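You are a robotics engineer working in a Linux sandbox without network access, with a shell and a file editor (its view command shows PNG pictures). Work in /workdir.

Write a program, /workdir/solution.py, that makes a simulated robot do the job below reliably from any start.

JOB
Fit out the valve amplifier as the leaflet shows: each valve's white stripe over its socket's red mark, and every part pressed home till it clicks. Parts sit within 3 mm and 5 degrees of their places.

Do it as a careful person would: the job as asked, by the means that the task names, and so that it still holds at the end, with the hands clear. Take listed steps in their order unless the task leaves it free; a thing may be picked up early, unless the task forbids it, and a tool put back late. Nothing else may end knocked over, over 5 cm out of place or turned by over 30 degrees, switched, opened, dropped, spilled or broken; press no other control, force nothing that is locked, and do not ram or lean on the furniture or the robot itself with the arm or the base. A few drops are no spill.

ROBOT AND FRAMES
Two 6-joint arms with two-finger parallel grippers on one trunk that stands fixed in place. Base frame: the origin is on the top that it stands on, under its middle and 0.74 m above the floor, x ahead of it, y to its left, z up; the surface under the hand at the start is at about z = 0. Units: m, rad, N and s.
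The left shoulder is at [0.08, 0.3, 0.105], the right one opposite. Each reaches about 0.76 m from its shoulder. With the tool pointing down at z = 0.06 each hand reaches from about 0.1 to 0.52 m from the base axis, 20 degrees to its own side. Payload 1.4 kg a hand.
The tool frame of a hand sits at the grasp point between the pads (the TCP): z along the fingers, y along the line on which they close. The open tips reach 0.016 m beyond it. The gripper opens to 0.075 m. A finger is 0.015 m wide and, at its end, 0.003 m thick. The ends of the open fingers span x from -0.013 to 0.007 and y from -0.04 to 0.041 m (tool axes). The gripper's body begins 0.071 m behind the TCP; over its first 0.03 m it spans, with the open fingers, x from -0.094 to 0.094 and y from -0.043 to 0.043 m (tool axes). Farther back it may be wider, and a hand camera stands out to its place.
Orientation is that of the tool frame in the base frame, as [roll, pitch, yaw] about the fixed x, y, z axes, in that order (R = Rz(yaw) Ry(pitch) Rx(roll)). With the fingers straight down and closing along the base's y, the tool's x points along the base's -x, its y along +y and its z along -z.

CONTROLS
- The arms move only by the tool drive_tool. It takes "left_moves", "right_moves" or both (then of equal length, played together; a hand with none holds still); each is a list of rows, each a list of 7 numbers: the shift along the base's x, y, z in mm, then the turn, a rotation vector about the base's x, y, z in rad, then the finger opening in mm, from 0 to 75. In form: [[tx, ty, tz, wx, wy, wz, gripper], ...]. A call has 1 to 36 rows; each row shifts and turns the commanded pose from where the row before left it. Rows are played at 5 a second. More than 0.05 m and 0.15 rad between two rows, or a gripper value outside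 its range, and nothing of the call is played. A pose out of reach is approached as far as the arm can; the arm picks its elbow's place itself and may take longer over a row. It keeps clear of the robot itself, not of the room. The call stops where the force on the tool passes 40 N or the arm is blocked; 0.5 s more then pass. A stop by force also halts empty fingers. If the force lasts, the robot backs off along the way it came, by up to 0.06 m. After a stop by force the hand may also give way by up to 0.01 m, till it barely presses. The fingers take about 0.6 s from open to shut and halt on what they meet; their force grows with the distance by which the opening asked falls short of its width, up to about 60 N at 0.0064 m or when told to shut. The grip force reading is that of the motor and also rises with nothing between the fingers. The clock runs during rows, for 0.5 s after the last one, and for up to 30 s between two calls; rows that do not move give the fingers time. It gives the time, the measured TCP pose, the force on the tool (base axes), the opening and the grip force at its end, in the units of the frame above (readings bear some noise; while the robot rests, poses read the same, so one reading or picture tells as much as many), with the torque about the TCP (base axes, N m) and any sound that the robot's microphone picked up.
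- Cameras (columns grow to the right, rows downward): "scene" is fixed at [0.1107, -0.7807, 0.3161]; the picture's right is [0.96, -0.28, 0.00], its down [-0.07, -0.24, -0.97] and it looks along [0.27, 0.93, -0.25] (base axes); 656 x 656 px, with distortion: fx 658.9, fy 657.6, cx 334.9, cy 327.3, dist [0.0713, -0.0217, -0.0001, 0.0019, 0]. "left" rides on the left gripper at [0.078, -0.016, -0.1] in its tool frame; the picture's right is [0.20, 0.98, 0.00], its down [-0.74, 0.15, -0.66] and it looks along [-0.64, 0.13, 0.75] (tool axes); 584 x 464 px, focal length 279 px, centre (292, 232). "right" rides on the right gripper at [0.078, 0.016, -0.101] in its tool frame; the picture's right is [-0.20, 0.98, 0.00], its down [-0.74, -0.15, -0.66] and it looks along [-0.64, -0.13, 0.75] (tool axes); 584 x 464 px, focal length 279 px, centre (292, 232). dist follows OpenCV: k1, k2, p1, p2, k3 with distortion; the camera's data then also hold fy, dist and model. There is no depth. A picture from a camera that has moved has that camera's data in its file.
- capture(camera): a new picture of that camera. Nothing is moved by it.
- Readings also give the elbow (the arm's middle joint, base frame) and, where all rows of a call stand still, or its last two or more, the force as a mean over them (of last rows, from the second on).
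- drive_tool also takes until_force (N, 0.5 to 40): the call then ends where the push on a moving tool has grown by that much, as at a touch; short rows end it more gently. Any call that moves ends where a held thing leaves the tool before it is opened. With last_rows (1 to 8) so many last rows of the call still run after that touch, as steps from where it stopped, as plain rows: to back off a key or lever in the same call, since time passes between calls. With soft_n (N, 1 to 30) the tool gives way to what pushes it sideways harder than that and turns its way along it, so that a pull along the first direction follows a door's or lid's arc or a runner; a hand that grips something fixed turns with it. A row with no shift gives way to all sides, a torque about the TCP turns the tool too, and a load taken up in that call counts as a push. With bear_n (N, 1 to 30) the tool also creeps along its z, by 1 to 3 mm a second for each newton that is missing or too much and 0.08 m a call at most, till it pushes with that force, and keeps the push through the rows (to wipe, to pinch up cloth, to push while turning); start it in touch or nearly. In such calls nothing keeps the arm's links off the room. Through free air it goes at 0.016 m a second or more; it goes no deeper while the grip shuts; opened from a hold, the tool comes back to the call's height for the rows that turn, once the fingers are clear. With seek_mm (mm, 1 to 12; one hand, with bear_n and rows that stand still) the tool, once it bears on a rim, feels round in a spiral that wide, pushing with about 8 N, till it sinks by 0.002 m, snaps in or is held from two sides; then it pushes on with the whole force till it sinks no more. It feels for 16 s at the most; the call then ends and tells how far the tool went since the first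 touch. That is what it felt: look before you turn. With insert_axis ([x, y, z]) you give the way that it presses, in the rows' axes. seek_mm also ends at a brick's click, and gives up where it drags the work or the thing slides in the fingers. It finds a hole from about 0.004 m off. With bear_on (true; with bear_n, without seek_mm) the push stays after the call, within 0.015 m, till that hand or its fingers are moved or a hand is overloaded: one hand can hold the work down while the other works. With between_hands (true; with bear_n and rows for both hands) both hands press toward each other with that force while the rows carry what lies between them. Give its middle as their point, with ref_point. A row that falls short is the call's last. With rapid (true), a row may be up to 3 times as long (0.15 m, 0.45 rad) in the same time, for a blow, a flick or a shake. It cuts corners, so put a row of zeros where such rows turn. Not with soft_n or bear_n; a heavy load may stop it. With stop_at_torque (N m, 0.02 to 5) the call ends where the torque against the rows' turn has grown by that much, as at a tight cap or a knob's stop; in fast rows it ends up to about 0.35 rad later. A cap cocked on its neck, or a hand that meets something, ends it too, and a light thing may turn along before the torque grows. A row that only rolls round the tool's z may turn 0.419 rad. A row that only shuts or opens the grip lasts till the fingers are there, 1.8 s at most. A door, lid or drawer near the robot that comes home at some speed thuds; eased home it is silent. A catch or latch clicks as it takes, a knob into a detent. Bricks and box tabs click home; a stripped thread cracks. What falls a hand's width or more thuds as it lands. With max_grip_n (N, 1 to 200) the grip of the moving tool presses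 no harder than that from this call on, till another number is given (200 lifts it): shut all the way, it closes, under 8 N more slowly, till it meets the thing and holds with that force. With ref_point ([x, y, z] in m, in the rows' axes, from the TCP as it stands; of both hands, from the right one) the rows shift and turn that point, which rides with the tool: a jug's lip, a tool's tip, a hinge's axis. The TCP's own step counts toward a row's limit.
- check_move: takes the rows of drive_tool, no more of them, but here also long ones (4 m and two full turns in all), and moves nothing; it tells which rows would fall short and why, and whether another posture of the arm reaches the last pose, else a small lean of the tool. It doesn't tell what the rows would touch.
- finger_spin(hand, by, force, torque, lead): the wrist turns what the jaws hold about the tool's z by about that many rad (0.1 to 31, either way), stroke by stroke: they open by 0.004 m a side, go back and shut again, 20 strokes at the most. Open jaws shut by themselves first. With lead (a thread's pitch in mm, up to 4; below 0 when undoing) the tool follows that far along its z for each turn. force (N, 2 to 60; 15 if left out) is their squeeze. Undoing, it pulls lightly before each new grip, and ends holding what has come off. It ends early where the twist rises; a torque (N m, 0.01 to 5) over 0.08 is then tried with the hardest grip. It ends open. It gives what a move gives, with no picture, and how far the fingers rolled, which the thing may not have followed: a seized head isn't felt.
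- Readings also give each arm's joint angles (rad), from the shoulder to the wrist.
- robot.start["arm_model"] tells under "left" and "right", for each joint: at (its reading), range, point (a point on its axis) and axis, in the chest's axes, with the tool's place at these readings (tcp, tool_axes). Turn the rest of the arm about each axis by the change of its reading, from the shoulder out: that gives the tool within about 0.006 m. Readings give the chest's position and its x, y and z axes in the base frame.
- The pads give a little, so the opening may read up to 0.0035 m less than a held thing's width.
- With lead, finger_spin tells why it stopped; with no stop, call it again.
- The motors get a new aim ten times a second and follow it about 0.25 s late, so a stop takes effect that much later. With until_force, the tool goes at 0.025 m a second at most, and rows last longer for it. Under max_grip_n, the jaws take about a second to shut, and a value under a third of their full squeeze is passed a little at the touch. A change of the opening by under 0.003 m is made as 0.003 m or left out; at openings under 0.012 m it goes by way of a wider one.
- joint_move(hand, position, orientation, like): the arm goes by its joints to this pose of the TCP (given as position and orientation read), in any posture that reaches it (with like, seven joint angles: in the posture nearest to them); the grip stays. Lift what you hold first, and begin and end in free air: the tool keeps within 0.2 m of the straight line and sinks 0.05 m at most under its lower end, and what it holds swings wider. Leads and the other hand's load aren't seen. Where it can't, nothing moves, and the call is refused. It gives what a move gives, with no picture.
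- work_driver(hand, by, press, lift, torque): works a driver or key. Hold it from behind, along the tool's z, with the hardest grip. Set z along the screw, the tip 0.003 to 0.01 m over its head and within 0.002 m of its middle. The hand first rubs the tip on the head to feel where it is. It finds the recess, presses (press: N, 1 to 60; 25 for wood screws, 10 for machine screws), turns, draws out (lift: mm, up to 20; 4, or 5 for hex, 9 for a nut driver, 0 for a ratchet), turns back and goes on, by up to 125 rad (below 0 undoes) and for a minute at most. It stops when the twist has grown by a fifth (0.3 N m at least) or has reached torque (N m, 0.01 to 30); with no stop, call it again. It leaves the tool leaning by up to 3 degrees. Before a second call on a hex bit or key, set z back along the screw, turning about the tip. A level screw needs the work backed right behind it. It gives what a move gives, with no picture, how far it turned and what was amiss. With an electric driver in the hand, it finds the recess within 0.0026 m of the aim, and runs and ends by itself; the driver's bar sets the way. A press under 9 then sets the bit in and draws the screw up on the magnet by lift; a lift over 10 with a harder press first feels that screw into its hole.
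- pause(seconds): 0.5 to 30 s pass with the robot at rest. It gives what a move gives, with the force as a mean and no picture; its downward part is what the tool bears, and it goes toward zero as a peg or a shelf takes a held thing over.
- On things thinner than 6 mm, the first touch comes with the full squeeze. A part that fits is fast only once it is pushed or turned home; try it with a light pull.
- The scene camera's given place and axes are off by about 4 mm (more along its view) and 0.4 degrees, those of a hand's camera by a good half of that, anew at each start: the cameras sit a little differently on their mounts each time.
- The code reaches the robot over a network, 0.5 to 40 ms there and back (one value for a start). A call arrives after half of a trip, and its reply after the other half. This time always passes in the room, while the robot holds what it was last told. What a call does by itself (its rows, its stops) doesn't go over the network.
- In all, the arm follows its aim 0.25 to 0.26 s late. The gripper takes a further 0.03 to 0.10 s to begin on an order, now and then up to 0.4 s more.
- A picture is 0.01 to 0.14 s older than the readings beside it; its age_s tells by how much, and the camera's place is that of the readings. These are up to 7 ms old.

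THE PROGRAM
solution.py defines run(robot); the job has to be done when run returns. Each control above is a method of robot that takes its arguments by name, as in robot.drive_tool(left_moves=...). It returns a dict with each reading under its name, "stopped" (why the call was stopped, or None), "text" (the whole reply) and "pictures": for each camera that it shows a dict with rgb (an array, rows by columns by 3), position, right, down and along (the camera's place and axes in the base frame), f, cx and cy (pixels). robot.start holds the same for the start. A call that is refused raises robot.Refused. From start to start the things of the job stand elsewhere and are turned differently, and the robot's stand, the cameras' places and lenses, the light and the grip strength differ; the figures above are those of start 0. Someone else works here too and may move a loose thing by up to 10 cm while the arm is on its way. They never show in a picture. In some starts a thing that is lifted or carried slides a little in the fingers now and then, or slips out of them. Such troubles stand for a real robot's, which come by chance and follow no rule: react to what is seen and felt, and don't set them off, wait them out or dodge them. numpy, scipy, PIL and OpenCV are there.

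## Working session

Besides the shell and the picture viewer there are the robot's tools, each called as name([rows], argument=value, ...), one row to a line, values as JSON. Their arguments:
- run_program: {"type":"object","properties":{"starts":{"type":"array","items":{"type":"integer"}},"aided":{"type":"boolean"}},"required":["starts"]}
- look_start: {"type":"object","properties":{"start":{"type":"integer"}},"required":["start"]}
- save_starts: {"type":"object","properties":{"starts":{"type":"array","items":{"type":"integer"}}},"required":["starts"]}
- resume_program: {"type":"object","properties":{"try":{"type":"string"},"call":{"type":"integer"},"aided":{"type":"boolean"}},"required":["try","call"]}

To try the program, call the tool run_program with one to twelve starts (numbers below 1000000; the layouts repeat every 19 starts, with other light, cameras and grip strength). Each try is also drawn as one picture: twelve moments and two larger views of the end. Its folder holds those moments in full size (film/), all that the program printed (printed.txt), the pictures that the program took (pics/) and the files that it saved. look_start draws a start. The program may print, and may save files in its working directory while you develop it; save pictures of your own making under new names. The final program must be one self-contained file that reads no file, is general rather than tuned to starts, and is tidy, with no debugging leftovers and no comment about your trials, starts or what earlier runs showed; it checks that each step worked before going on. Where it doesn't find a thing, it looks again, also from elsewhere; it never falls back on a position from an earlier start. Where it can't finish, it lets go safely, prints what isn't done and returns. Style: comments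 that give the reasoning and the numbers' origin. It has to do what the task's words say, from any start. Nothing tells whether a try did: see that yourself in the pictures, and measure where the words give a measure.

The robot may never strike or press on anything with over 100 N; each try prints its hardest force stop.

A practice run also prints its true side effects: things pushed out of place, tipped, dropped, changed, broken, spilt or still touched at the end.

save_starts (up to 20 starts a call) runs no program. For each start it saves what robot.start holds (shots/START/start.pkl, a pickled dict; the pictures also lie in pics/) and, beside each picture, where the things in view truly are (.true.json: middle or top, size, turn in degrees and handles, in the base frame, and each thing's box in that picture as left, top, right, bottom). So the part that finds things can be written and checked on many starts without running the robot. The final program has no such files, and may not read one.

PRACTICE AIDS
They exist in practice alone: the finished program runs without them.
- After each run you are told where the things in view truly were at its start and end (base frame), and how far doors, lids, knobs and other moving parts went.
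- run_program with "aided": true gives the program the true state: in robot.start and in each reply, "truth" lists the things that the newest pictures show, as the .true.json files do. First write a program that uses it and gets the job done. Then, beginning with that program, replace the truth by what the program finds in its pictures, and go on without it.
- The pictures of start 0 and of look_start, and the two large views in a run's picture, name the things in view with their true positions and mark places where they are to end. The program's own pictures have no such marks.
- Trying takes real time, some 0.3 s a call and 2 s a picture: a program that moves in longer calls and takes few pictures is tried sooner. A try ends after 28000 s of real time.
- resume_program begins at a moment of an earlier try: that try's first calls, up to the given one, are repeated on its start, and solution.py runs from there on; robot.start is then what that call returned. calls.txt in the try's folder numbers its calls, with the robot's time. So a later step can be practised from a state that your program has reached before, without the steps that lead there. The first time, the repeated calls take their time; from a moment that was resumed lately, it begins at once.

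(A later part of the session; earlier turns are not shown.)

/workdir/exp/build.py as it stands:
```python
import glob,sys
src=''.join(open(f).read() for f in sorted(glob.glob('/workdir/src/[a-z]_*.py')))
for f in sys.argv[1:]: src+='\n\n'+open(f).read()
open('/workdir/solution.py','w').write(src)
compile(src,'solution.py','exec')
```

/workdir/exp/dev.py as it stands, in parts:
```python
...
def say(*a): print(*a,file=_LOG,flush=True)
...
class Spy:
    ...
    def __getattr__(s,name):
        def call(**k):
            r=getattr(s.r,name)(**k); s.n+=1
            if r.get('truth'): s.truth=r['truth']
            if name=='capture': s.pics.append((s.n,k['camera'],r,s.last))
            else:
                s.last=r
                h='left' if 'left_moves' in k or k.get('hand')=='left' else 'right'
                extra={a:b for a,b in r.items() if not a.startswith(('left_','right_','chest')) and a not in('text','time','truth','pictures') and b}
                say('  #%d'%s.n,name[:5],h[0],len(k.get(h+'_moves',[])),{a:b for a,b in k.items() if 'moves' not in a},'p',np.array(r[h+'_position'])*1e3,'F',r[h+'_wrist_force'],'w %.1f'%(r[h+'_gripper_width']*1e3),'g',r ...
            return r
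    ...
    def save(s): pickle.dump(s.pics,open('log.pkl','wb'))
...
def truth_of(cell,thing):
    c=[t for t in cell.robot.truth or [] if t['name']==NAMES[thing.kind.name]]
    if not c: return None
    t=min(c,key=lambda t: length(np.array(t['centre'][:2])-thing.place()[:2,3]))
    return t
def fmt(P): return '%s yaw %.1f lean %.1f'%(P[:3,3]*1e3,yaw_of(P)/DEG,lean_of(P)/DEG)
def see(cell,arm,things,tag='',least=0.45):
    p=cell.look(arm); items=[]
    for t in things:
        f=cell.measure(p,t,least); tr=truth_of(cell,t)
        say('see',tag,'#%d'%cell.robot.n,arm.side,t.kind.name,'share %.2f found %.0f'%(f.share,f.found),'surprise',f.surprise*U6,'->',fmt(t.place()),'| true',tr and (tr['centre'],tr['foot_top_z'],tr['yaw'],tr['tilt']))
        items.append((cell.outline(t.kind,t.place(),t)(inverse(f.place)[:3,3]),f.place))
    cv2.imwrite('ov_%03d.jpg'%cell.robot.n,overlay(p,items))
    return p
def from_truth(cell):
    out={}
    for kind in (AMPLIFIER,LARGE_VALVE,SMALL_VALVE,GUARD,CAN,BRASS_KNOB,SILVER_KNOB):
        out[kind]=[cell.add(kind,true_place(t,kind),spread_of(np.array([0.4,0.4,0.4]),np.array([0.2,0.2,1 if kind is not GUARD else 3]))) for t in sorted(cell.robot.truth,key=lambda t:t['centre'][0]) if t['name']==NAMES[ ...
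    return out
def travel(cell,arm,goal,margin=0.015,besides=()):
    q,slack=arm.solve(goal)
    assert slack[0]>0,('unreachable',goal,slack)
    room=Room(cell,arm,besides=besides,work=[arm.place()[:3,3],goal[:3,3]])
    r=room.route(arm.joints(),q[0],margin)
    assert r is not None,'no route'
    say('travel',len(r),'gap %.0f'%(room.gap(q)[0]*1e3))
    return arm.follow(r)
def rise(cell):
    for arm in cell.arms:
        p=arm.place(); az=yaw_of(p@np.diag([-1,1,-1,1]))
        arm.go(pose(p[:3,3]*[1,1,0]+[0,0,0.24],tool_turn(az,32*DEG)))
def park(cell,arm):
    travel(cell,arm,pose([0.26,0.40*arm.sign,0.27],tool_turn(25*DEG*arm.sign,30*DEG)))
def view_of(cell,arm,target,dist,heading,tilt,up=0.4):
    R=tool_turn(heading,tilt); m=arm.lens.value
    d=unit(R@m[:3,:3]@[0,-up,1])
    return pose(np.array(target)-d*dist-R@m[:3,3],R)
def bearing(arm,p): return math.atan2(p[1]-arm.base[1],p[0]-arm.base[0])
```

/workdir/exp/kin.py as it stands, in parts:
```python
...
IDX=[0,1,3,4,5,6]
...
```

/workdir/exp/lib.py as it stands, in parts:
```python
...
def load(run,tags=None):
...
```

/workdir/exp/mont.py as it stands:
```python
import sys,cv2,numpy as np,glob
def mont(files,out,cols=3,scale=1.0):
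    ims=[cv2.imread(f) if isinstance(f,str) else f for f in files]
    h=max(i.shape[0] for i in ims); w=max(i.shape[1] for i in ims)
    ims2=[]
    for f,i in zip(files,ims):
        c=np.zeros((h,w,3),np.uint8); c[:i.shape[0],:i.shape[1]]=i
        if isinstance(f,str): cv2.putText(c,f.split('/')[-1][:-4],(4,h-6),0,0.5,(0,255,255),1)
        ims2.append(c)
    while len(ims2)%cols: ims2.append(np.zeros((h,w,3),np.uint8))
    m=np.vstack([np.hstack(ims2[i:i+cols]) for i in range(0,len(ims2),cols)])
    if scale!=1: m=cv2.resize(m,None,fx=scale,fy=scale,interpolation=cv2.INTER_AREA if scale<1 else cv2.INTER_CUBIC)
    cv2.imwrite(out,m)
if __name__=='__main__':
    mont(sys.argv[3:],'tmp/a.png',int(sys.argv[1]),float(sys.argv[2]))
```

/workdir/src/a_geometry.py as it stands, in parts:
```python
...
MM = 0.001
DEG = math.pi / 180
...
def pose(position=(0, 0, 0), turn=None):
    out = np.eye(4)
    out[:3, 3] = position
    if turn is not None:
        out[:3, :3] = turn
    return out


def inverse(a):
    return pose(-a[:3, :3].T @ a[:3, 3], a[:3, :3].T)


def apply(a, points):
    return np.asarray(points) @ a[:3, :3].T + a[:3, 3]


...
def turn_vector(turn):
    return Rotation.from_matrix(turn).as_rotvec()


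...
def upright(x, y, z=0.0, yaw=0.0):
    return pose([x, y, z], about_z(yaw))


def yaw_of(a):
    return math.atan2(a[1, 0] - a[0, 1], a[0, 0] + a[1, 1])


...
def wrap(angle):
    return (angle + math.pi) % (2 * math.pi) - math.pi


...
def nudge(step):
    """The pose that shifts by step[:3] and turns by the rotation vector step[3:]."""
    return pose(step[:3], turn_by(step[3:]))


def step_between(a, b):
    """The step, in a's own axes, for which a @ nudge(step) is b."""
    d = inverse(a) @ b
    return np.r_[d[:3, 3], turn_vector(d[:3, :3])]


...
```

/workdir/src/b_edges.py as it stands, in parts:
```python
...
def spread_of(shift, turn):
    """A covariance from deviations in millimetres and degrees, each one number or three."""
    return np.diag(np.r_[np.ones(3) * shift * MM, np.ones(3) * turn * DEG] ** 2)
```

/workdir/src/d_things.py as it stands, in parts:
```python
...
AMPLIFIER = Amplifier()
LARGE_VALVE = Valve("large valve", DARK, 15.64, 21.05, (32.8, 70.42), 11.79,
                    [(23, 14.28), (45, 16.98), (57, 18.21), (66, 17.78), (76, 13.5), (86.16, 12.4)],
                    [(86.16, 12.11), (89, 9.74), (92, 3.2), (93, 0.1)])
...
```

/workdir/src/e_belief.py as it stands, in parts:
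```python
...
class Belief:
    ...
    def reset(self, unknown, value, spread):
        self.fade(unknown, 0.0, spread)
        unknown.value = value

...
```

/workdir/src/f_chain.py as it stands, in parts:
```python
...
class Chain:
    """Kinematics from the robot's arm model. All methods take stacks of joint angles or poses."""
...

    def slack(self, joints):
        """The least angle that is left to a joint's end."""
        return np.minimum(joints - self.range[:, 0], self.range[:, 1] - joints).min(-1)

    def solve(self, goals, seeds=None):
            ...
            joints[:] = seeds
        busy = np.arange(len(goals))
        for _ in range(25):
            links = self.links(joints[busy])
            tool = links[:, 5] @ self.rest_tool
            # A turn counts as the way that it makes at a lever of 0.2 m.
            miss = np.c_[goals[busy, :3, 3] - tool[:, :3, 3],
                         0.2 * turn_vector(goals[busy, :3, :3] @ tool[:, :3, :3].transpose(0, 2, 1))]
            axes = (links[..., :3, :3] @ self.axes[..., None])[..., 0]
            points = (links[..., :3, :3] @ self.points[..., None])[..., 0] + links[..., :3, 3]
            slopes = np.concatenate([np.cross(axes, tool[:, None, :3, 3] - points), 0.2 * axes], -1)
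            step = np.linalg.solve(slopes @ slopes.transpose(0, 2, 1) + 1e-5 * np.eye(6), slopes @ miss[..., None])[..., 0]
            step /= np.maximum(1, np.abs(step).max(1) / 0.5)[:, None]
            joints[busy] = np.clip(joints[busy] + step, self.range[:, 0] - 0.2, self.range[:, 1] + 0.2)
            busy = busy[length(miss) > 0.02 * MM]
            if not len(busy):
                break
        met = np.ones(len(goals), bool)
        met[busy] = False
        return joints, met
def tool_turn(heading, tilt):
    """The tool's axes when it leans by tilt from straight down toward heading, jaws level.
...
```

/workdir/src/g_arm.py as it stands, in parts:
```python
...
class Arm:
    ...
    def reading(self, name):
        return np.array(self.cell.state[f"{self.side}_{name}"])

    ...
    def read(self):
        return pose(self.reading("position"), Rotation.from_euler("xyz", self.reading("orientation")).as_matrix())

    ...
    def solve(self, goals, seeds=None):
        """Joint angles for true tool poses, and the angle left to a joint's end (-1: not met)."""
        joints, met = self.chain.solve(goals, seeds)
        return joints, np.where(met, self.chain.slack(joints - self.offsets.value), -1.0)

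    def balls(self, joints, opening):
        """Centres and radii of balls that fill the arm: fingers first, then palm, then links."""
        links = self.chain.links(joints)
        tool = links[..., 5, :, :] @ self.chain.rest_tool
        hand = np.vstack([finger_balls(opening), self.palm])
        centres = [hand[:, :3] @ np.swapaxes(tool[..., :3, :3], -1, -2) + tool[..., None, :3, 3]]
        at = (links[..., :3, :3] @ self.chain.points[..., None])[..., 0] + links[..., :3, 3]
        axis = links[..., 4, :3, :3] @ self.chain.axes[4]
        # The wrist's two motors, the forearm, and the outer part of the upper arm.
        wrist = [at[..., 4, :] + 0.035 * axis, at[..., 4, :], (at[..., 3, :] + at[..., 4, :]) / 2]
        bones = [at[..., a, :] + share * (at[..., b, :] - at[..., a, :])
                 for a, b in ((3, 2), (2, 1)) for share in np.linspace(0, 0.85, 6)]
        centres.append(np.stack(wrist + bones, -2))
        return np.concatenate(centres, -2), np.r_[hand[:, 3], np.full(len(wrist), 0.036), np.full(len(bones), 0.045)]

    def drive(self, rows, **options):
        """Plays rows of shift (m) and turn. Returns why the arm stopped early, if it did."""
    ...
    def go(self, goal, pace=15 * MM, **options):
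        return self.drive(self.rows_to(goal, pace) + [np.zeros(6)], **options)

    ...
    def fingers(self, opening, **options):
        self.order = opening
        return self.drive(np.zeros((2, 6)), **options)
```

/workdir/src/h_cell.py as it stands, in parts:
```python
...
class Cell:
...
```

View /workdir/tmp/a.png

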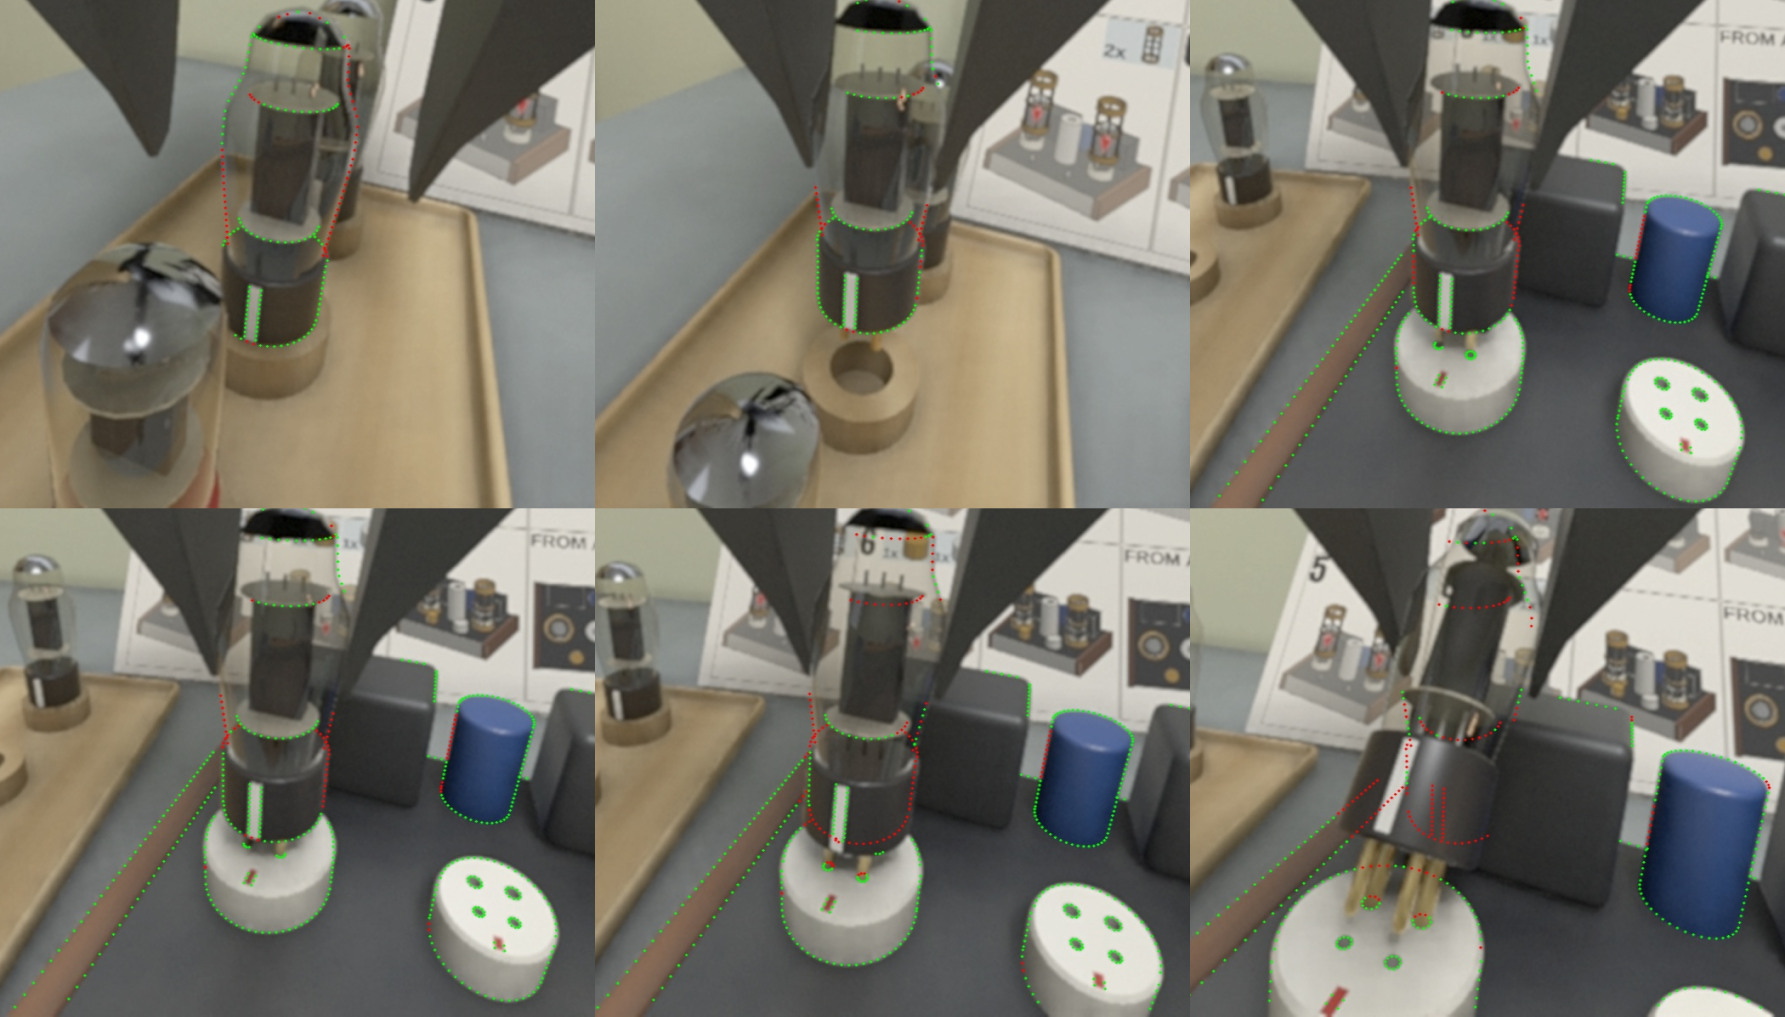

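```bash
cd /workdir; cat > exp/armerr2.py <<'EOF'
from lib import *
from kin import Kin, IDX
D=pickle.load(open('tmp/armerr.pkl','rb'))
from scipy.optimize import least_squares
groups={}
for d in D: groups.setdefault((d[0],d[1]),[]).append(d)
for (run,h),G in groups.items():
    st=pickle.load(open(f'shots/{run.split("start")[1]}/start.pkl','rb'))
    k=Chain(st,h)
    Q=[np.array(g[5][h+'_joint angles'])[IDX] for g in G]
    def res(x,raw=False):
        out=[];rw=[]
        for g,q in zip(G,Q):
            run_,cam,share,found,A,last,tool,mount,place,spread=g
            Tt=k.tool(q+x[:6]*DEG)@inverse(k.tool(q))@tool
            C=Tt@mount@nudge(np.r_[x[6:9]*MM,x[9:12]*DEG])
            pl=inverse(C)@A@upright(x[12]*MM,x[13]*MM,x[15]*MM,x[14]*DEG)
            pm=place.copy(); pm[:3,3]*=1+x[16]/100
            e=step_between(pm,pl)
            rw.append(e*[1e3,1e3,1e3,57.3,57.3,57.3])
            out.append(np.linalg.solve(np.linalg.cholesky(spread+spread_of(0.6,0.15)),e))
        if raw: return np.array(rw)
        return np.r_[np.concatenate(out),x[:6]/2,x[6:9]/2,x[9:12]/0.3,x[12:15]/0.3,x[15]/20,x[16]/10]
    s=least_squares(res,np.zeros(17)); r=res(s.x,True); sd=np.sqrt(np.diag(np.linalg.inv(s.jac.T@s.jac)))
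    print(run[4:],h,'off',np.round(s.x[:6],1),'cam',np.round(s.x[6:12],1),'z, scale',np.round(s.x[15:],1),np.round(sd[15:],1),'rms',np.round(np.sqrt((r**2).mean(0)),2))
EOF
python3 exp/armerr2.py; python3 - <<'EOF'
import sys; sys.path.insert(0,'exp')
from mont import mont
import cv2,glob
fs=[f for f in sorted(glob.glob('runs/008_start7/pics/*left.png'))]
print(fs)
ims=[cv2.resize(cv2.imread(f)[::-1,::-1][290:400,200:320],None,fx=4.5,fy=4.5,interpolation=cv2.INTER_CUBIC) for f in fs[-9:-1]]
mont(ims,'tmp/a.png',4,0.85)
EOF
```

```text
start0 left off [-0.1 -0.2  0.3  0.  -0.3  1.3] cam [-0.2  0.9  2.2 -0.1  0.1  0. ] z, scale [ 1.4 -0.4] [1.8 0.4] rms [0.45 0.8  0.61 0.19 0.11 0.1 ]
start0 right off [ 0.1  0.2  0.7 -0.9  0.  -0.7] cam [ 2.8 -0.5 -0.7 -0.3 -0.2 -0.4] z, scale [-2.1 -0.5] [1.8 0.4] rms [0.59 0.53 1.12 0.27 0.22 0.15]
start5 left off [-0.6  0.7  2.2  0.5  1.5 -0.4] cam [ 5.3 -0.  -5.8  0.3 -0.1 -0.4] z, scale [-17.2   3.4] [2.8 0.5] rms [1.22 0.72 1.06 0.2  0.15 0.11]
start5 right off [-0.5  0.3 -1.5  2.  -2.1  0.9] cam [ 1.1  0.9 -0.7 -0.3 -0.3 -0.3] z, scale [12.7 -0.8] [2.2 0.3] rms [0.72 0.68 0.8  0.22 0.1  0.18]
start9 left off [-1.3  1.9 -0.   2.3 -0.2 -4.8] cam [-0.8 -0.   0.9  0.1 -0.3 -0.1] z, scale [-5.9  0.3] [2.4 0.4] rms [0.8  0.77 1.09 0.15 0.11 0.17]
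start9 right off [-0.1 -0.7 -0.6  0.3 -0.7  3.8] cam [-1.3  1.3 -4.4 -0.  -0.1  0.1] z, scale [ 7.6 -0.7] [1.9 0.4] rms [0.83 0.75 0.87 0.14 0.11 0.14]
start11 left off [-0.9  0.7  0.7  1.4  0.8 -1.5] cam [-1.8 -0.4  0.  -0.  -0.   0.1] z, scale [-6.3  0.9] [1.8 0.3] rms [1.14 1.33 1.11 0.19 0.2  0.17]
start11 right off [-0.6  0.6 -0.9  1.9 -0.2 -0.5] cam [-0.2  0.5  0.7  0.3 -0.  -0. ] z, scale [1.3 0.1] [1.7 0.3] rms [0.61 0.65 0.45 0.15 0.07 0.1 ]
['runs/008_start7/pics/000_left.png', 'runs/008_start7/pics/007_left.png', 'runs/008_start7/pics/009_left.png', 'runs/008_start7/pics/012_left.png', 'runs/008_start7/pics/014_left.png', 'runs/008_start7/pics/017_left.png', 'runs/008_start7/pics/019_left.png', 'runs/008_start7/pics/021_left.png', 'runs/008_start7/pics/024_left.png', 'runs/008_start7/pics/026_left.png', 'runs/008_start7/pics/028_left.png', 'runs/008_start7/pics/031_left.png', 'runs/008_start7/pics/033_left.png', 'runs/008_start7/pics/037_left.png', 'runs/008_start7/pics/042_left.png', 'runs/008_start7/pics/047_left.png', 'runs/008_start7/pics/051_left.png', 'runs/008_start7/pics/054_left.png', 'runs/008_start7/pics/057_left.png']
```

View /workdir/tmp/a.png

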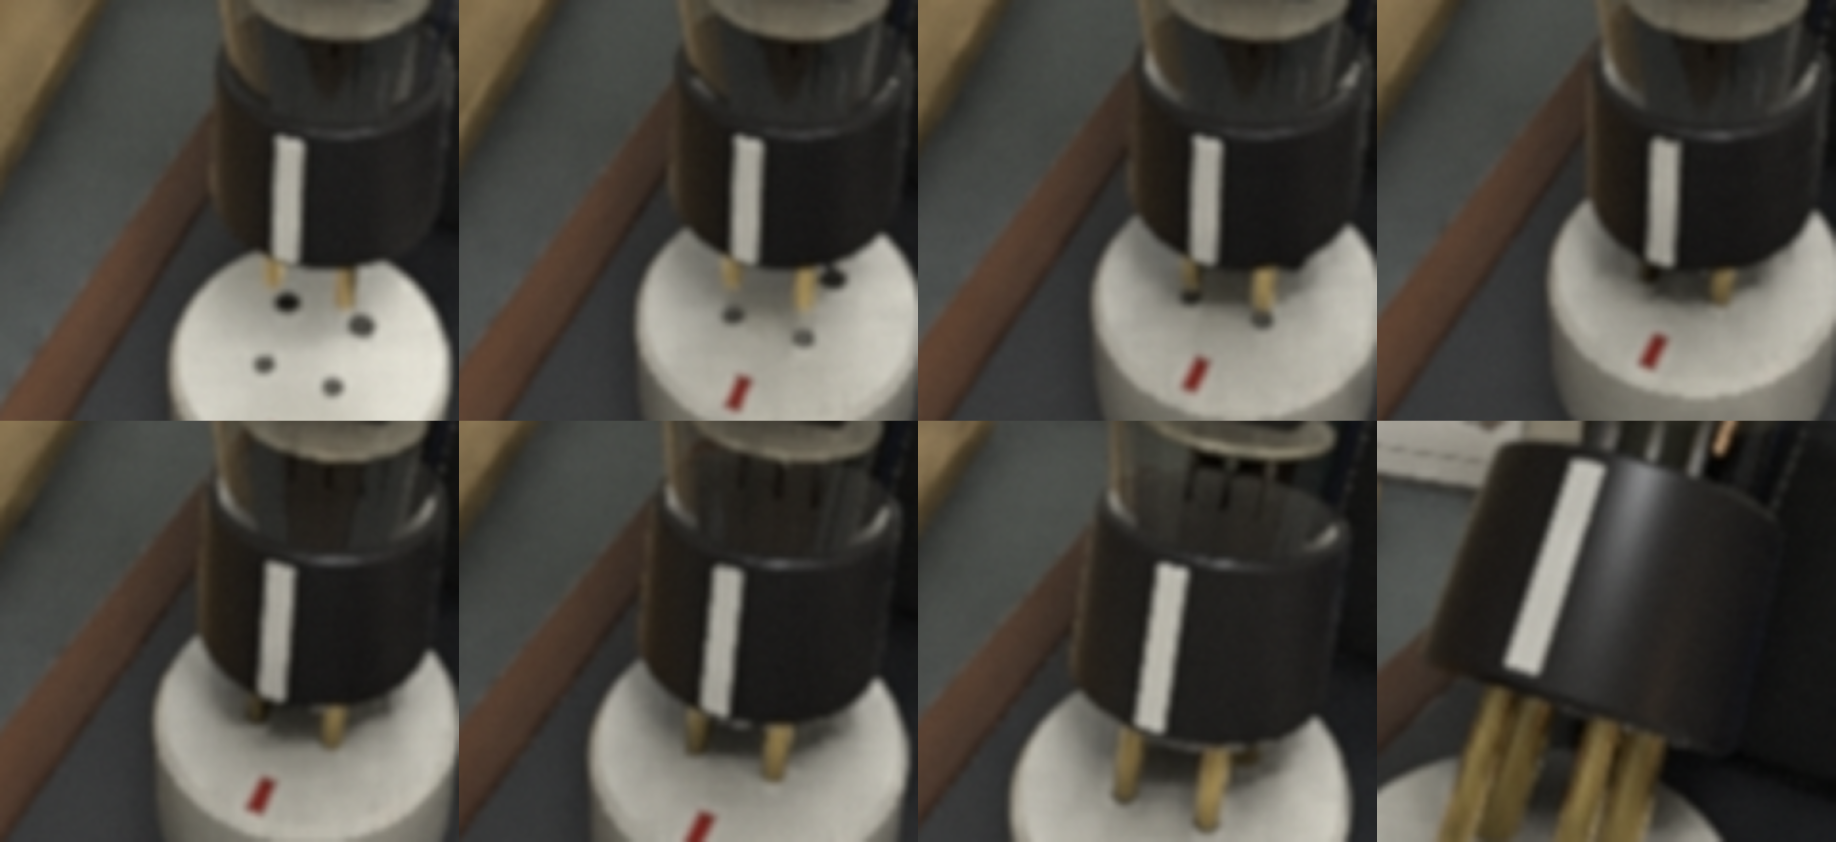

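```bash
cd /workdir; cat runs/008_start7/calls.txt | sed -n '28,48p' | cut -c1-200; cat > exp/t3.py <<'EOF'
from lib import *
st=pickle.load(open('shots/7/start.pkl','rb')); ch=Chain(st,'left')
L={n:last for n,c,r,last in pickle.load(open('runs/008_start7/log.pkl','rb'))}
def J(q):
    links=ch.links(q); tool=links[5]@ch.rest_tool
    axes=(links[:,:3,:3]@ch.axes[...,None])[...,0]; pts=(links[:,:3,:3]@ch.points[...,None])[...,0]+links[:,:3,3]
    return np.c_[np.cross(axes,tool[:3,3]-pts),axes].T
q0=np.array(L[27]['left_joint angles'])[ch.real]; T0=ch.tool(q0)
for n,dz in ((31,6),(35,12),(39,18),(43,24)):
    q=np.array(L[n]['left_joint angles'])[ch.real]
    qc=ch.solve(upright(0,0,-dz*MM)@T0,q0)[0][0]
    tau=J(q).T@np.r_[L[n]['left_mean force'],L[n]['left_moment']]
    print(n,'defl',q-qc,'tau',tau,'K',tau/(q-qc))
EOF
python3 exp/t3.py
```

```text
28 38.1 s drive_tool
29 39.2 s drive_tool
30 40.3 s drive_tool
31 40.3 s capture
32 41.7 s drive_tool
33 43.3 s drive_tool
34 44.4 s drive_tool
35 44.4 s capture
36 45.8 s drive_tool
37 46.9 s drive_tool
38 48.0 s drive_tool
39 48.0 s capture
40 49.4 s drive_tool
41 50.5 s drive_tool
42 51.5 s drive_tool
43 51.5 s capture
44 54.5 s drive_tool
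45 54.5 s capture
46 55.5 s drive_tool
47 57.0 s drive_tool
48 57.0 s capture
31 defl [ 0.    -0.002 -0.003  0.003  0.     0.   ] tau [-0.012 -0.56  -1.063 -0.411  0.022  0.001] K [-1.789e+09  3.547e+02  3.423e+02 -1.530e+02  2.962e+09  5.493e+07]
35 defl [ 0.    -0.006 -0.017  0.001  0.     0.   ] tau [ 0.026 -0.875 -1.209 -0.306  0.05  -0.055] K [ 6.283e+08  1.531e+02  7.198e+01 -6.063e+02  1.252e+09 -4.237e+08]
39 defl [ 0.    -0.007 -0.03  -0.007  0.     0.   ] tau [ 0.056 -1.361 -1.786 -0.411  0.05  -0.045] K [ 4.315e+08  1.837e+02  5.942e+01  6.299e+01  4.495e+08 -1.043e+08]
43 defl [ 0.    -0.013 -0.033 -0.031  0.002  0.   ] tau [ 0.073 -1.759 -2.292 -0.56   0.045  0.031] K [2.289e+08 1.387e+02 6.962e+01 1.783e+01 2.253e+01 2.777e+07]
```

```bash
cd /workdir; python3 - <<'EOF'
s=open('src/f_chain.py').read()
old=s[s.index("            axes = (links[..., :3, :3] @ self.axes"):s.index("            step = np.linalg.solve(slopes @")]
s=s.replace(old,"            slopes = self.slopes(links) * [1, 1, 1, 0.2, 0.2, 0.2]\n")
s=s.replace('''    def slack(self, joints):''','''    def pivots(self, links):
        return (links[..., :3, :3] @ self.points[..., None])[..., 0] + links[..., :3, 3]

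    def slopes(self, links):
        """For each joint, how the TCP shifts and turns with it."""
        axes = (links[..., :3, :3] @ self.axes[..., None])[..., 0]
        tcp = (links[..., 5:, :, :] @ self.rest_tool)[..., :3, 3]
        return np.concatenate([np.cross(axes, tcp - self.pivots(links)), axes], -1)

    def slack(self, joints):''')
open('src/f_chain.py','w').write(s)
s=open('src/g_arm.py').read()
s=s.replace("at = (links[..., :3, :3] @ self.chain.points[..., None])[..., 0] + links[..., :3, 3]","at = self.chain.pivots(links)")
open('src/g_arm.py','w').write(s)
s=open('exp/dev.py').read()
s=s.replace("if not a.startswith(('left_','right_','chest')) and a not in('text','time','truth','pictures') and b}","if not a.startswith(('left_','right_','chest')) and 'joints allow' not in a and a not in('text','time','truth','pictures','stops so far') and b}")
s=s.replace("tr and (tr['centre'],tr['foot_top_z'],tr['yaw'],tr['tilt'])","tr and (np.rint(np.array(tr['centre'][:2]+tr['foot_top_z'])*1e3),tr['yaw'],tr['tilt'])")
s=s.replace("say('  #%d'%s.n,name[:5]","s.loud and say('  #%d'%s.n,name[:5]").replace("s.n=0;","s.n=0; s.loud=True;").replace("s.loud and say(","(s.loud or extra) and say(")
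s=s.replace("        say('see',tag","        cell.robot.loud and say('see',tag")
s=s.replace("    say('travel',len(r)","    cell.robot.loud and say('travel',len(r)")
open('exp/dev.py','w').write(s)
EOF
cat > exp/e1.py <<'EOF'
K=np.array([80,80,80,10,10,10.])
def qread(arm): return arm.reading('joint angles')[arm.chain.real]
def push(cell,arm,thing,forces,amp):
    q0=qread(arm); T0=arm.chain.tool(q0); cmd=q0; r0=arm.read(); a0=thing.place()
    for F in list(forces)+[0]:
        dz=arm.read()[2,3]-r0[2,3]
        q=arm.chain.solve(upright(0,0,dz)@T0,q0)[0][0]
        S=arm.chain.slopes(arm.chain.links(q))
        new=q+S[:,:3]@[0,0,-F]/K
        path=arm.chain.tool(np.linspace(cmd,new,4 if F else 8)); cmd=new
        rows=[np.r_[b[:3,3]-a[:3,3],turn_vector(b[:3,:3]@a[:3,:3].T)] for a,b in zip(path,path[1:])]
        stop=arm.drive(rows+[np.zeros(6)]*3)
        tau=S@np.r_[arm.reading('mean force'),arm.reading('moment')]
        say('F',F,'moved',(arm.read()[:3,3]-r0[:3,3])*1e3,turn_vector(arm.read()[:3,:3]@r0[:3,:3].T)/DEG,'mean',arm.reading('mean force'),'defl mrad',(qread(arm)-cmd)*1e3,'tau/K',tau/K*1e3)
        if stop: break
def run(robot):
    robot=Spy(robot); cell=Cell(robot); L,R=cell.arms
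    try:
        robot.loud=False
        T=from_truth(cell); amp=T[AMPLIFIER][0]; v=T[LARGE_VALVE][0]
        rise(cell); park(cell,R)
        c=amp.place()[:3,3]+[0,0,0.06]; b=bearing(L,c)
        for dh,tilt,dist in ((0,15,0.24),(30,25,0.22)):
            travel(cell,L,view_of(cell,L,c,dist,b+dh*DEG,tilt*DEG)); see(cell,L,[amp])
        seat=amp.place()@upright(-0.068,-0.004,0.0635)
        turn=wrap(yaw_of(seat)-yaw_of(v.place()))
        az=(bearing(L,v.place()[:3,3])+bearing(L,seat[:3,3])-turn)/2
        G=pose(apply(v.place(),[0,0,0.06]),tool_turn(az,30*DEG))
        travel(cell,L,upright(0,0,0.065)@G); see(cell,L,[v])
        G=pose(apply(v.place(),[0,0,0.06]),tool_turn(az,30*DEG))
        L.go(upright(0,0,0.01)@G); see(cell,L,[v])
        L.go(G); see(cell,L,[v]); robot.loud=True
        L.fingers(0,max_grip_n=45)
        v.bearer=L; L.load=v
        cell.belief.reset(v.own,inverse(L.place())@v.own.value,spread_of(2,3))
        L.go(upright(0,0,0.035)@L.place()); see(cell,L,[v],'lifted')
        def goal(h,dx=0,dy=0,yaw=0): return amp.place()@upright(-0.068+dx*MM,-0.004+dy*MM,0.0635+h,yaw*DEG)@inverse(v.own.value)
        robot.loud=False
        travel(cell,L,goal(0.04)); see(cell,L,[amp,v],'hover')
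        for off in ((0,0,0),(2,0,0),(-2,0,0),(0,2,0),(0,-2,0),(3.5,0,0),(0,3.5,0),(0,0,6),(0,0,12),(0,0,20),(0,0,0)):
            L.go(goal(0.026,*off)); see(cell,L,[amp,v]); L.go(goal(0.021,*off)); L.go(goal(0.017,*off))
            before=fmt(inverse(amp.place())@v.place())
            L.drive([[0,0,-0.003,0,0,0]]*4+[np.zeros(6)]*3); after=fmt(inverse(amp.place())@v.place()); F=L.reading('mean force')
            see(cell,L,[]); t=truth_of(cell,v)
            say(off,'#%d'%robot.n,before,'->',after,F,t['foot_top_z'],t['tilt'],t['yaw'])
        robot.loud=True
        L.drive([[0,0,0.002,0,0,0]]*2+[np.zeros(6)])
        push(cell,L,v,(5,10,14,18,22,26,30),amp)
        see(cell,L,[amp,v],'pressed')
        L.fingers(0.06); L.go(upright(0,0,0.06)@L.place()); see(cell,L,[amp])
        say(truth_of(cell,v))
    finally:
        robot.save()
EOF
python3 exp/build.py exp/dev.py exp/e1.py
```

```text
(no output)
```

run_program(starts=[7], aided=true)

```text
start 7: the program ran to its end; ended at 104 s after 97 calls; force stops 0; side effects: none; picture: runs/009_start7/film.png
truly, at the start (base frame, m): valve amplifier middle [0.32, 0.173, 0.048], turned -102.0 degrees; large valve middle [0.467, 0.398, 0.059], turned -90.0 degrees; large valve middle [0.397, 0.398, 0.059], turned -90.0 degrees; small valve middle [0.327, 0.398, 0.044], turned -90.0 degrees; shield can middle [0.325, -0.145, 0.047], turned -90.0 degrees; valve guard middle [0.48, -0.145, 0.062], turned -90.0 degrees; valve guard middle [0.4, -0.145, 0.062], turned -90.0 degrees; volume knob middle [0.129, -0.158, 0.01], turned 112.0 degrees; balance knob middle [0.252, 0.399, 0.014], turned -90.0 degrees; teal t-shirt middle [0.369, -0.432, 0.05], its own corners (two of the hem,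 then the upper outer ends) [[0.326, -0.53, 0.006], [0.345, -0.498, 0.005], [0.409, -0.528, 0.035], [0.394, -0.528, 0.008]], the middle of its top edge [0.391, -0.373, 0.083], 12% lying open; washing basket middle [0.375, -0.428, 0.035], turned 180.0 degrees; guard tray middle [0.37, -0.145, 0.007], turned -90.0 degrees; valve tray middle [0.362, 0.398, 0.01], turned -90.0 degrees
truly, at the end (base frame, m): valve amplifier middle [0.32, 0.173, 0.048], turned -102.0 degrees; large valve middle [0.467, 0.398, 0.059], turned -90.0 degrees; large valve middle [0.331, 0.241, 0.102], turned -102.0 degrees; small valve middle [0.327, 0.398, 0.044], turned -90.0 degrees; shield can middle [0.325, -0.145, 0.047], turned -90.0 degrees; valve guard middle [0.48, -0.145, 0.062], turned -90.0 degrees; valve guard middle [0.4, -0.145, 0.062], turned -90.0 degrees; volume knob middle [0.129, -0.158, 0.01], turned 112.0 degrees; balance knob middle [0.252, 0.398, 0.014], turned -90.0 degrees; valve tray middle [0.362, 0.398, 0.01], turned -90.0 degrees; teal t-shirt middle [0.369, -0.432, 0.05], its own corners (two of the hem, then the upper outer ends) [[0.326, -0.53, 0.006], [0.345, -0.498, 0.005], [0.409, -0.528, 0.035], [0.394, -0.528, 0.008]], the middle of its top edge [0.391, -0.373, 0.083], 12% lying open; washing basket middle [0.375, -0.428, 0.035], turned 180.0 degrees; amplifier leaflet middle [0.626, 0.178, 0.133], turned -90.0 degrees; guard tray middle [0.37, -0.145, 0.007], turned -90.0 degrees
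```

```bash
cd /workdir; cut -c1-260 $(ls -d runs/* | tail -1)/log.txt
```

```text
  #1 drive l 13 {} p [222.8 613.4 213.2] F [0.1, -0.1, -1.3] w 74.9 g 0.0 {'left hand out of reach, approached as far as the arm can': 'row 11 (row 11: joint 4 at its end (1 is at the shoulder); short by 0.012 m and 0.052 rad)'}
  #14 drive l 2 {'max_grip_n': 45} p [400.7 403.5  79.1] F [0.2, 0.0, 1.2] w 35.1 g 40.9 
  #15 drive l 4 {} p [397.7 401.9 107.1] F [-0.1, 0.4, -0.8] w 35.1 g 40.2 
see lifted #16 left large valve share 0.69 found 98 surprise [-0.4 -0.1  1.3  1.4 -1.8  0.4] -> [393.  396.7  48.5] yaw -89.4 lean 2.0 | true (array([394., 399.,  32., 141.]), -90.0, 2)
(0, 0, 0) #24 [-67.8  -3.8  79.9] yaw -0.2 lean 0.1 -> [-68.2  -3.4  74.5] yaw -0.2 lean 0.5 [-0.8  0.2  4.5] [0.058, 0.166] 1 -102.0
(2, 0, 0) #30 [-65.8  -3.5  82.4] yaw -0.1 lean 0.2 -> [-64.4   6.   78.2] yaw -0.0 lean 1.9 [1.6 0.1 4.8] [0.062, 0.169] 0 -102.0
(-2, 0, 0) #36 [-70.2  -3.4  83.2] yaw -0.1 lean 0.3 -> [-70.5   4.1  78.1] yaw -0.0 lean 2.0 [ 0.8 -0.   3.7] [0.062, 0.169] 0 -102.0
(0, 2, 0) #42 [-68.   -0.6  81.6] yaw 0.3 lean 0.1 -> [-68.1   7.8  78.1] yaw 0.3 lean 2.3 [ 0.4 -1.5  4.4] [0.062, 0.169] 0 -102.0
(0, -2, 0) #48 [-67.6  -4.4  83.7] yaw 0.1 lean 0.2 -> [-67.7  -3.   75.9] yaw 0.2 lean 0.8 [0.7 0.3 3.9] [0.059, 0.167] 2 -102.0
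(3.5, 0, 0) #54 [-64.8  -3.2  83.3] yaw 0.1 lean 0.1 -> [-64.3   3.4  78.3] yaw 0.1 lean 1.8 [ 0.8 -0.5  3.8] [0.062, 0.169] 1 -102.0
(0, 3.5, 0) #60 [-67.8   1.9  82.4] yaw -0.0 lean 0.4 -> [-67.9  10.7  78.1] yaw 0.0 lean 2.1 [ 1.8 -0.6  4.6] [0.062, 0.169] 0 -102.0
(0, 0, 6) #66 [-67.9  -1.9  81.9] yaw 6.1 lean 0.5 -> [-67.1   3.8  78.3] yaw 6.2 lean 2.1 [0.7 0.1 4.1] [0.062, 0.169] 0 -96.0
(0, 0, 12) #72 [-67.4  -2.5  82.7] yaw 12.2 lean 0.4 -> [-68.1  -0.4  78.5] yaw 12.1 lean 1.2 [ 0.3 -0.3  6.4] [0.062, 0.17] 1 -90.0
(0, 0, 20) #78 [-68.1  -3.3  83.1] yaw 20.1 lean 0.1 -> [-67.    0.3  78.8] yaw 20.1 lean 1.2 [ 0.9 -0.1  4.9] [0.061, 0.17] 2 -82.0
(0, 0, 0) #84 [-68.1  -1.9  84.6] yaw -0.1 lean 0.6 -> [-68.2  -2.6  75.4] yaw -0.3 lean 0.7 [ 0.4 -0.9  4.8] [0.059, 0.167] 2 -102.0
  #85 drive l 3 {} p [339.1 241.  133. ] F [-1.2, -1.5, 0.7] w 35.1 g 40.5 
  #86 drive l 6 {} p [338.9 240.6 131.4] F [-0.7, -1.0, 4.3] w 35.1 g 40.6 
F 5 moved [-0.2 -0.4 -1.6] [ 0.1  0.6 -0.1] mean [-0.5 -0.6  4. ] defl mrad [ -2.   -7.6 -22.7 -35.4   3.7  -3. ] tau/K [  2.6 -13.1 -15.4 -22.7  -6.2   0.7]
  #87 drive l 6 {} p [338.5 240.2 127.1] F [1.3, -0.3, 7.7] w 35.1 g 40.4 
F 10 moved [-0.6 -0.8 -5.9] [0.1 1.2 0. ] mean [ 1.3 -0.7  8.1] defl mrad [ -0.  -16.1 -40.8 -73.5  10.4  -0. ] tau/K [   2.3  -26.6  -37.9 -100.4   -2.6   -2.7]
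  #88 drive l 6 {} p [337.1 240.6 125.4] F [-0.1, -0.9, 12.7] w 35.1 g 40.5 
F 14 moved [-2.  -0.4 -7.6] [-0.1  0.8 -0.2] mean [ 0.9 -1.1 13.2] defl mrad [  -2.   -41.3  -59.3 -101.    11.8   -4.8] tau/K [   4.2  -42.8  -57.4 -125.3    2.5   -7.6]
  #89 drive l 6 {} p [335.8 240.5 123. ] F [0.1, -0.2, 17.1] w 35.1 g 40.7 
F 18 moved [ -3.3  -0.5 -10. ] [ 0.   1.4 -0.3] mean [ 0.4 -0.5 16.7] defl mrad [  -2.   -49.7  -78.6 -123.7   14.2   -6.7] tau/K [   1.4  -54.4  -69.9 -137.9   14.8   -1.4]
  #90 drive l 6 {} p [333.6 240.9 115.6] F [0.1, -0.8, 18.3] w 35.1 g 39.7 {'heard': 'snap'}
F 22 moved [ -5.5  -0.1 -17.4] [ 0.   2.3 -0.3] mean [ 0.2 -0.9 19.6] defl mrad [  -4.   -57.1  -85.5 -154.7   15.6   -7.5] tau/K [   3.1  -66.2  -83.9 -175.3   20.    -4. ]
  #91 drive l 6 {} p [331.  240.7 113.5] F [-0.4, -0.9, 27.4] w 35.1 g 40.3 
F 26 moved [ -8.1  -0.3 -19.5] [-0.   2.  -0.3] mean [-0.3 -0.5 27.5] defl mrad [   0.   -85.6 -109.4 -168.5   23.    -5.3] tau/K [   2.4  -90.6 -112.8 -209.6   37.1  -13.3]
  #92 drive l 6 {} p [330.2 239.6 112.6] F [-0.6, 0.0, 32.4] w 35.1 g 40.8 
F 30 moved [ -8.9  -1.4 -20.4] [-0.   2.1 -0.3] mean [ 0.  -0.2 32. ] defl mrad [   7.   -99.3 -129.8 -191.6   31.3   -1.1] tau/K [   0.8 -105.8 -132.4 -252.9   44.4   -9.5]
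  #93 drive l 10 {} p [336.3 240.5 121.1] F [-2.8, -0.7, 7.0] w 35.1 g 40.3 
F 0 moved [ -2.8  -0.5 -11.9] [-0.1 -0.1  0.1] mean [-2.3  0.1  6.7] defl mrad [  1.  -14.2 -22.3  34.5   0.    4. ] tau/K [  1.7 -20.8 -19.1  11.3   3.6  -5.5]
see pressed #94 left amplifier share 0.76 found 277 surprise [-0.1  0.3 -0.7 -0.1  0.   0.2] -> [319.9 172.7  -0.1] yaw -102.2 lean 0.1 | true (array([320., 173.,   0.,  96.]), -102.0, 0)
see pressed #94 left large valve share 0.67 found 94 surprise [-0.7  1.2  0.1  0.7  0.5  0.2] -> [329.4 239.6  64.2] yaw -102.5 lean 0.8 | true (array([331., 241.,  48., 155.]), -102.0, 0)
  #95 drive l 2 {} p [336.1 240.1 121.5] F [0.1, 0.4, -0.6] w 60.1 g 0.0 
  #96 drive l 6 {} p [339.8 240.9 170.5] F [-2.0, 0.4, -1.0] w 60.1 g 0.0 
see  #97 left amplifier share 0.67 found 221 surprise [-0.5  0.1  0.2 -0.1 -0.  -0.1] -> [319.9 172.8  -0.1] yaw -102.2 lean 0.1 | true (array([320., 173.,   0.,  96.]), -102.0, 0)
{'name': 'large valve', 'centre': [0.331, 0.241, 0.102], 'size': [0.037, 0.037, 0.107], 'yaw': -102.0, 'tilt': 0, 'foot_top_z': [0.048, 0.155]}
```

```bash
cd /workdir; cat > exp/e2.py <<'EOF'
def qread(arm): return arm.reading('joint angles')[arm.chain.real]
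def run(robot):
    robot=Spy(robot); cell=Cell(robot); robot.loud=False; out={}
    rng=np.random.default_rng(1)
    for arm in cell.arms:
        cmd=qread(arm); rec=[]
        def to(path,rest=1,tag=''):
            nonlocal cmd
            T=arm.chain.tool(np.array([cmd,*path])); cmd=path[-1]
            stop=arm.drive([np.r_[b[:3,3]-a[:3,3],turn_vector(b[:3,:3]@a[:3,:3].T)] for a,b in zip(T,T[1:])]+[np.zeros(6)]*rest)
            rec.append((tag,cmd,qread(arm),arm.read(),arm.reading('wrist_force'),arm.reading('moment'),stop))
        p=arm.read(); az=bearing(arm,p[:3,3])
        q1=arm.chain.solve(pose(p[:3,3]*[1,1,0]+[0,0,0.23],tool_turn(az,35*DEG)))[0][0]
        to(np.linspace(cmd,q1,12)[1:],tag='big')
        for i in range(40):
            d=rng.normal(size=6)*[0.004,0.01,0.025][i%3]*np.array([1,1,1,2,2,2])-0.2*(cmd-q1)
            to(np.linspace(cmd,cmd+d,3)[1:],tag='small')
            if i%10==0: to([cmd],rest=5,tag='wait')
        for i in range(12):
            g=q1+rng.normal(size=6)*0.02
            amp=np.array([1,1,1,2,2,2])*0.012
            to([g+amp*s for s in (1,1,-0.75,-0.75,0.55,0.55,-0.4,-0.4,0.25,0.25,-0.12,-0.12,0)],tag='dither')
        for i in range(10):
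            d=rng.normal(size=6)*0.1-0.8*(cmd-q1); d[1:4]*=0.6
            to(np.linspace(cmd,cmd+d,7)[1:],tag='mid')
        out[arm.side]=rec
    pickle.dump(out,open('fric.pkl','wb'))
EOF
python3 exp/build.py exp/dev.py exp/e2.py
```

```text
(no output)
```

run_program(starts=[0,9], aided=true)

```text
start 0: the program ran to its end; ended at 228 s after 134 calls; force stops 0; side effects: none; picture: runs/010_start0/film.png
truly, at the start (base frame, m): valve amplifier middle [0.295, 0.037, 0.048], turned -40.0 degrees; large valve middle [0.457, 0.292, 0.059], turned -93.0 degrees; large valve middle [0.387, 0.295, 0.059], turned -93.0 degrees; small valve middle [0.317, 0.298, 0.044], turned -93.0 degrees; shield can middle [0.366, -0.275, 0.047], turned -88.0 degrees; valve guard middle [0.521, -0.269, 0.062], turned -88.0 degrees; valve guard middle [0.439, -0.273, 0.062], turned -83.0 degrees; volume knob middle [0.182, -0.258, 0.01], turned -162.0 degrees; balance knob middle [0.242, 0.302, 0.014], turned -93.0 degrees; valve tray middle [0.352, 0.297, 0.01], turned -93.0 degrees; guard tray middle [0.411, -0.273, 0.007], turned -88.0 degrees; teal t-shirt middle [0.369, -0.532, 0.05], its own corners (two of the hem, then the upper outer ends) [[0.326, -0.63, 0.006], [0.345, -0.598, 0.005], [0.409, -0.628, 0.035], [0.394, -0.628, 0.008]], the middle of its top edge [0.391, -0.473, 0.083], 12% lying open; washing basket middle [0.375, -0.528, 0.035], turned 180.0 degrees; amplifier leaflet middle [0.62, 0.05, 0.133], turned -90.0 degrees
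truly, at the end (base frame, m): valve amplifier middle [0.295, 0.037, 0.048], turned -40.0 degrees; large valve middle [0.457, 0.292, 0.059], turned -93.0 degrees; large valve middle [0.387, 0.295, 0.059], turned -93.0 degrees; small valve middle [0.317, 0.298, 0.044], turned -93.0 degrees; shield can middle [0.366, -0.275, 0.047], turned -88.0 degrees; valve guard middle [0.521, -0.269, 0.062], turned -88.0 degrees; valve guard middle [0.439, -0.272, 0.062], turned -83.0 degrees; volume knob middle [0.182, -0.258, 0.01], turned -162.0 degrees; balance knob middle [0.242, 0.302, 0.014], turned -93.0 degrees; valve tray middle [0.352, 0.297, 0.01], turned -93.0 degrees; guard tray middle [0.411, -0.273, 0.007], turned -88.0 degrees; teal t-shirt middle [0.369, -0.532, 0.05], its own corners (two of the hem, then the upper outer ends) [[0.326, -0.63, 0.006], [0.345, -0.598, 0.005], [0.409, -0.628, 0.035], [0.394, -0.628, 0.008]], the middle of its top edge [0.391, -0.473, 0.083], 12% lying open; washing basket middle [0.375, -0.528, 0.035], turned 180.0 degrees; amplifier leaflet middle [0.62, 0.05, 0.133], turned -90.0 degrees

start 9: the program ran to its end; ended at 227 s after 134 calls; force stops 0; side effects: none; picture: runs/010_start9/film.png
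truly, at the start (base frame, m): valve amplifier middle [0.374, 0.005, 0.048], turned 8.0 degrees; large valve middle [0.452, 0.305, 0.059], turned -94.0 degrees; large valve middle [0.382, 0.309, 0.059], turned -94.0 degrees; small valve middle [0.312, 0.314, 0.044], turned -94.0 degrees; shield can middle [0.316, -0.25, 0.047], turned -85.0 degrees; valve guard middle [0.471, -0.237, 0.062], turned -85.0 degrees; valve guard middle [0.387, -0.243, 0.062], turned -90.0 degrees; volume knob middle [0.251, -0.255, 0.014], turned -85.0 degrees; balance knob middle [0.237, 0.318, 0.014], turned -94.0 degrees; valve tray middle [0.347, 0.312, 0.01], turned -94.0 degrees; guard tray middle [0.361, -0.246, 0.007], turned -85.0 degrees; teal t-shirt middle [0.369, -0.532, 0.05], its own corners (two of the hem, then the upper outer ends) [[0.326, -0.63, 0.006], [0.345, -0.598, 0.005], [0.409, -0.628, 0.035], [0.394, -0.628, 0.008]], the middle of its top edge [0.391, -0.473, 0.083], 12% lying open; washing basket middle [0.375, -0.528, 0.035], turned 180.0 degrees; amplifier leaflet middle [0.625, 0.03, 0.133], turned -90.0 degrees
truly, at the end (base frame, m): valve amplifier middle [0.374, 0.005, 0.048], turned 8.0 degrees; large valve middle [0.452, 0.305, 0.059], turned -94.0 degrees; large valve middle [0.382, 0.309, 0.059], turned -94.0 degrees; small valve middle [0.312, 0.314, 0.044], turned -94.0 degrees; shield can middle [0.316, -0.25, 0.047], turned -85.0 degrees; valve guard middle [0.471, -0.237, 0.062], turned -85.0 degrees; valve guard middle [0.387, -0.243, 0.062], turned -90.0 degrees; volume knob middle [0.251, -0.255, 0.014], turned -85.0 degrees; balance knob middle [0.237, 0.318, 0.014], turned -94.0 degrees; valve tray middle [0.347, 0.312, 0.01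], turned -94.0 degrees; guard tray middle [0.361, -0.246, 0.007], turned -85.0 degrees; amplifier leaflet middle [0.625, 0.03, 0.133], turned -90.0 degrees; teal t-shirt middle [0.369, -0.532, 0.05], its own corners (two of the hem, then the upper outer ends) [[0.326, -0.63, 0.006], [0.345, -0.598, 0.005], [0.409, -0.628, 0.035], [0.394, -0.628, 0.008]], the middle of its top edge [0.391, -0.473, 0.083], 12% lying open; washing basket middle [0.375, -0.528, 0.035], turned 180.0 degrees
```

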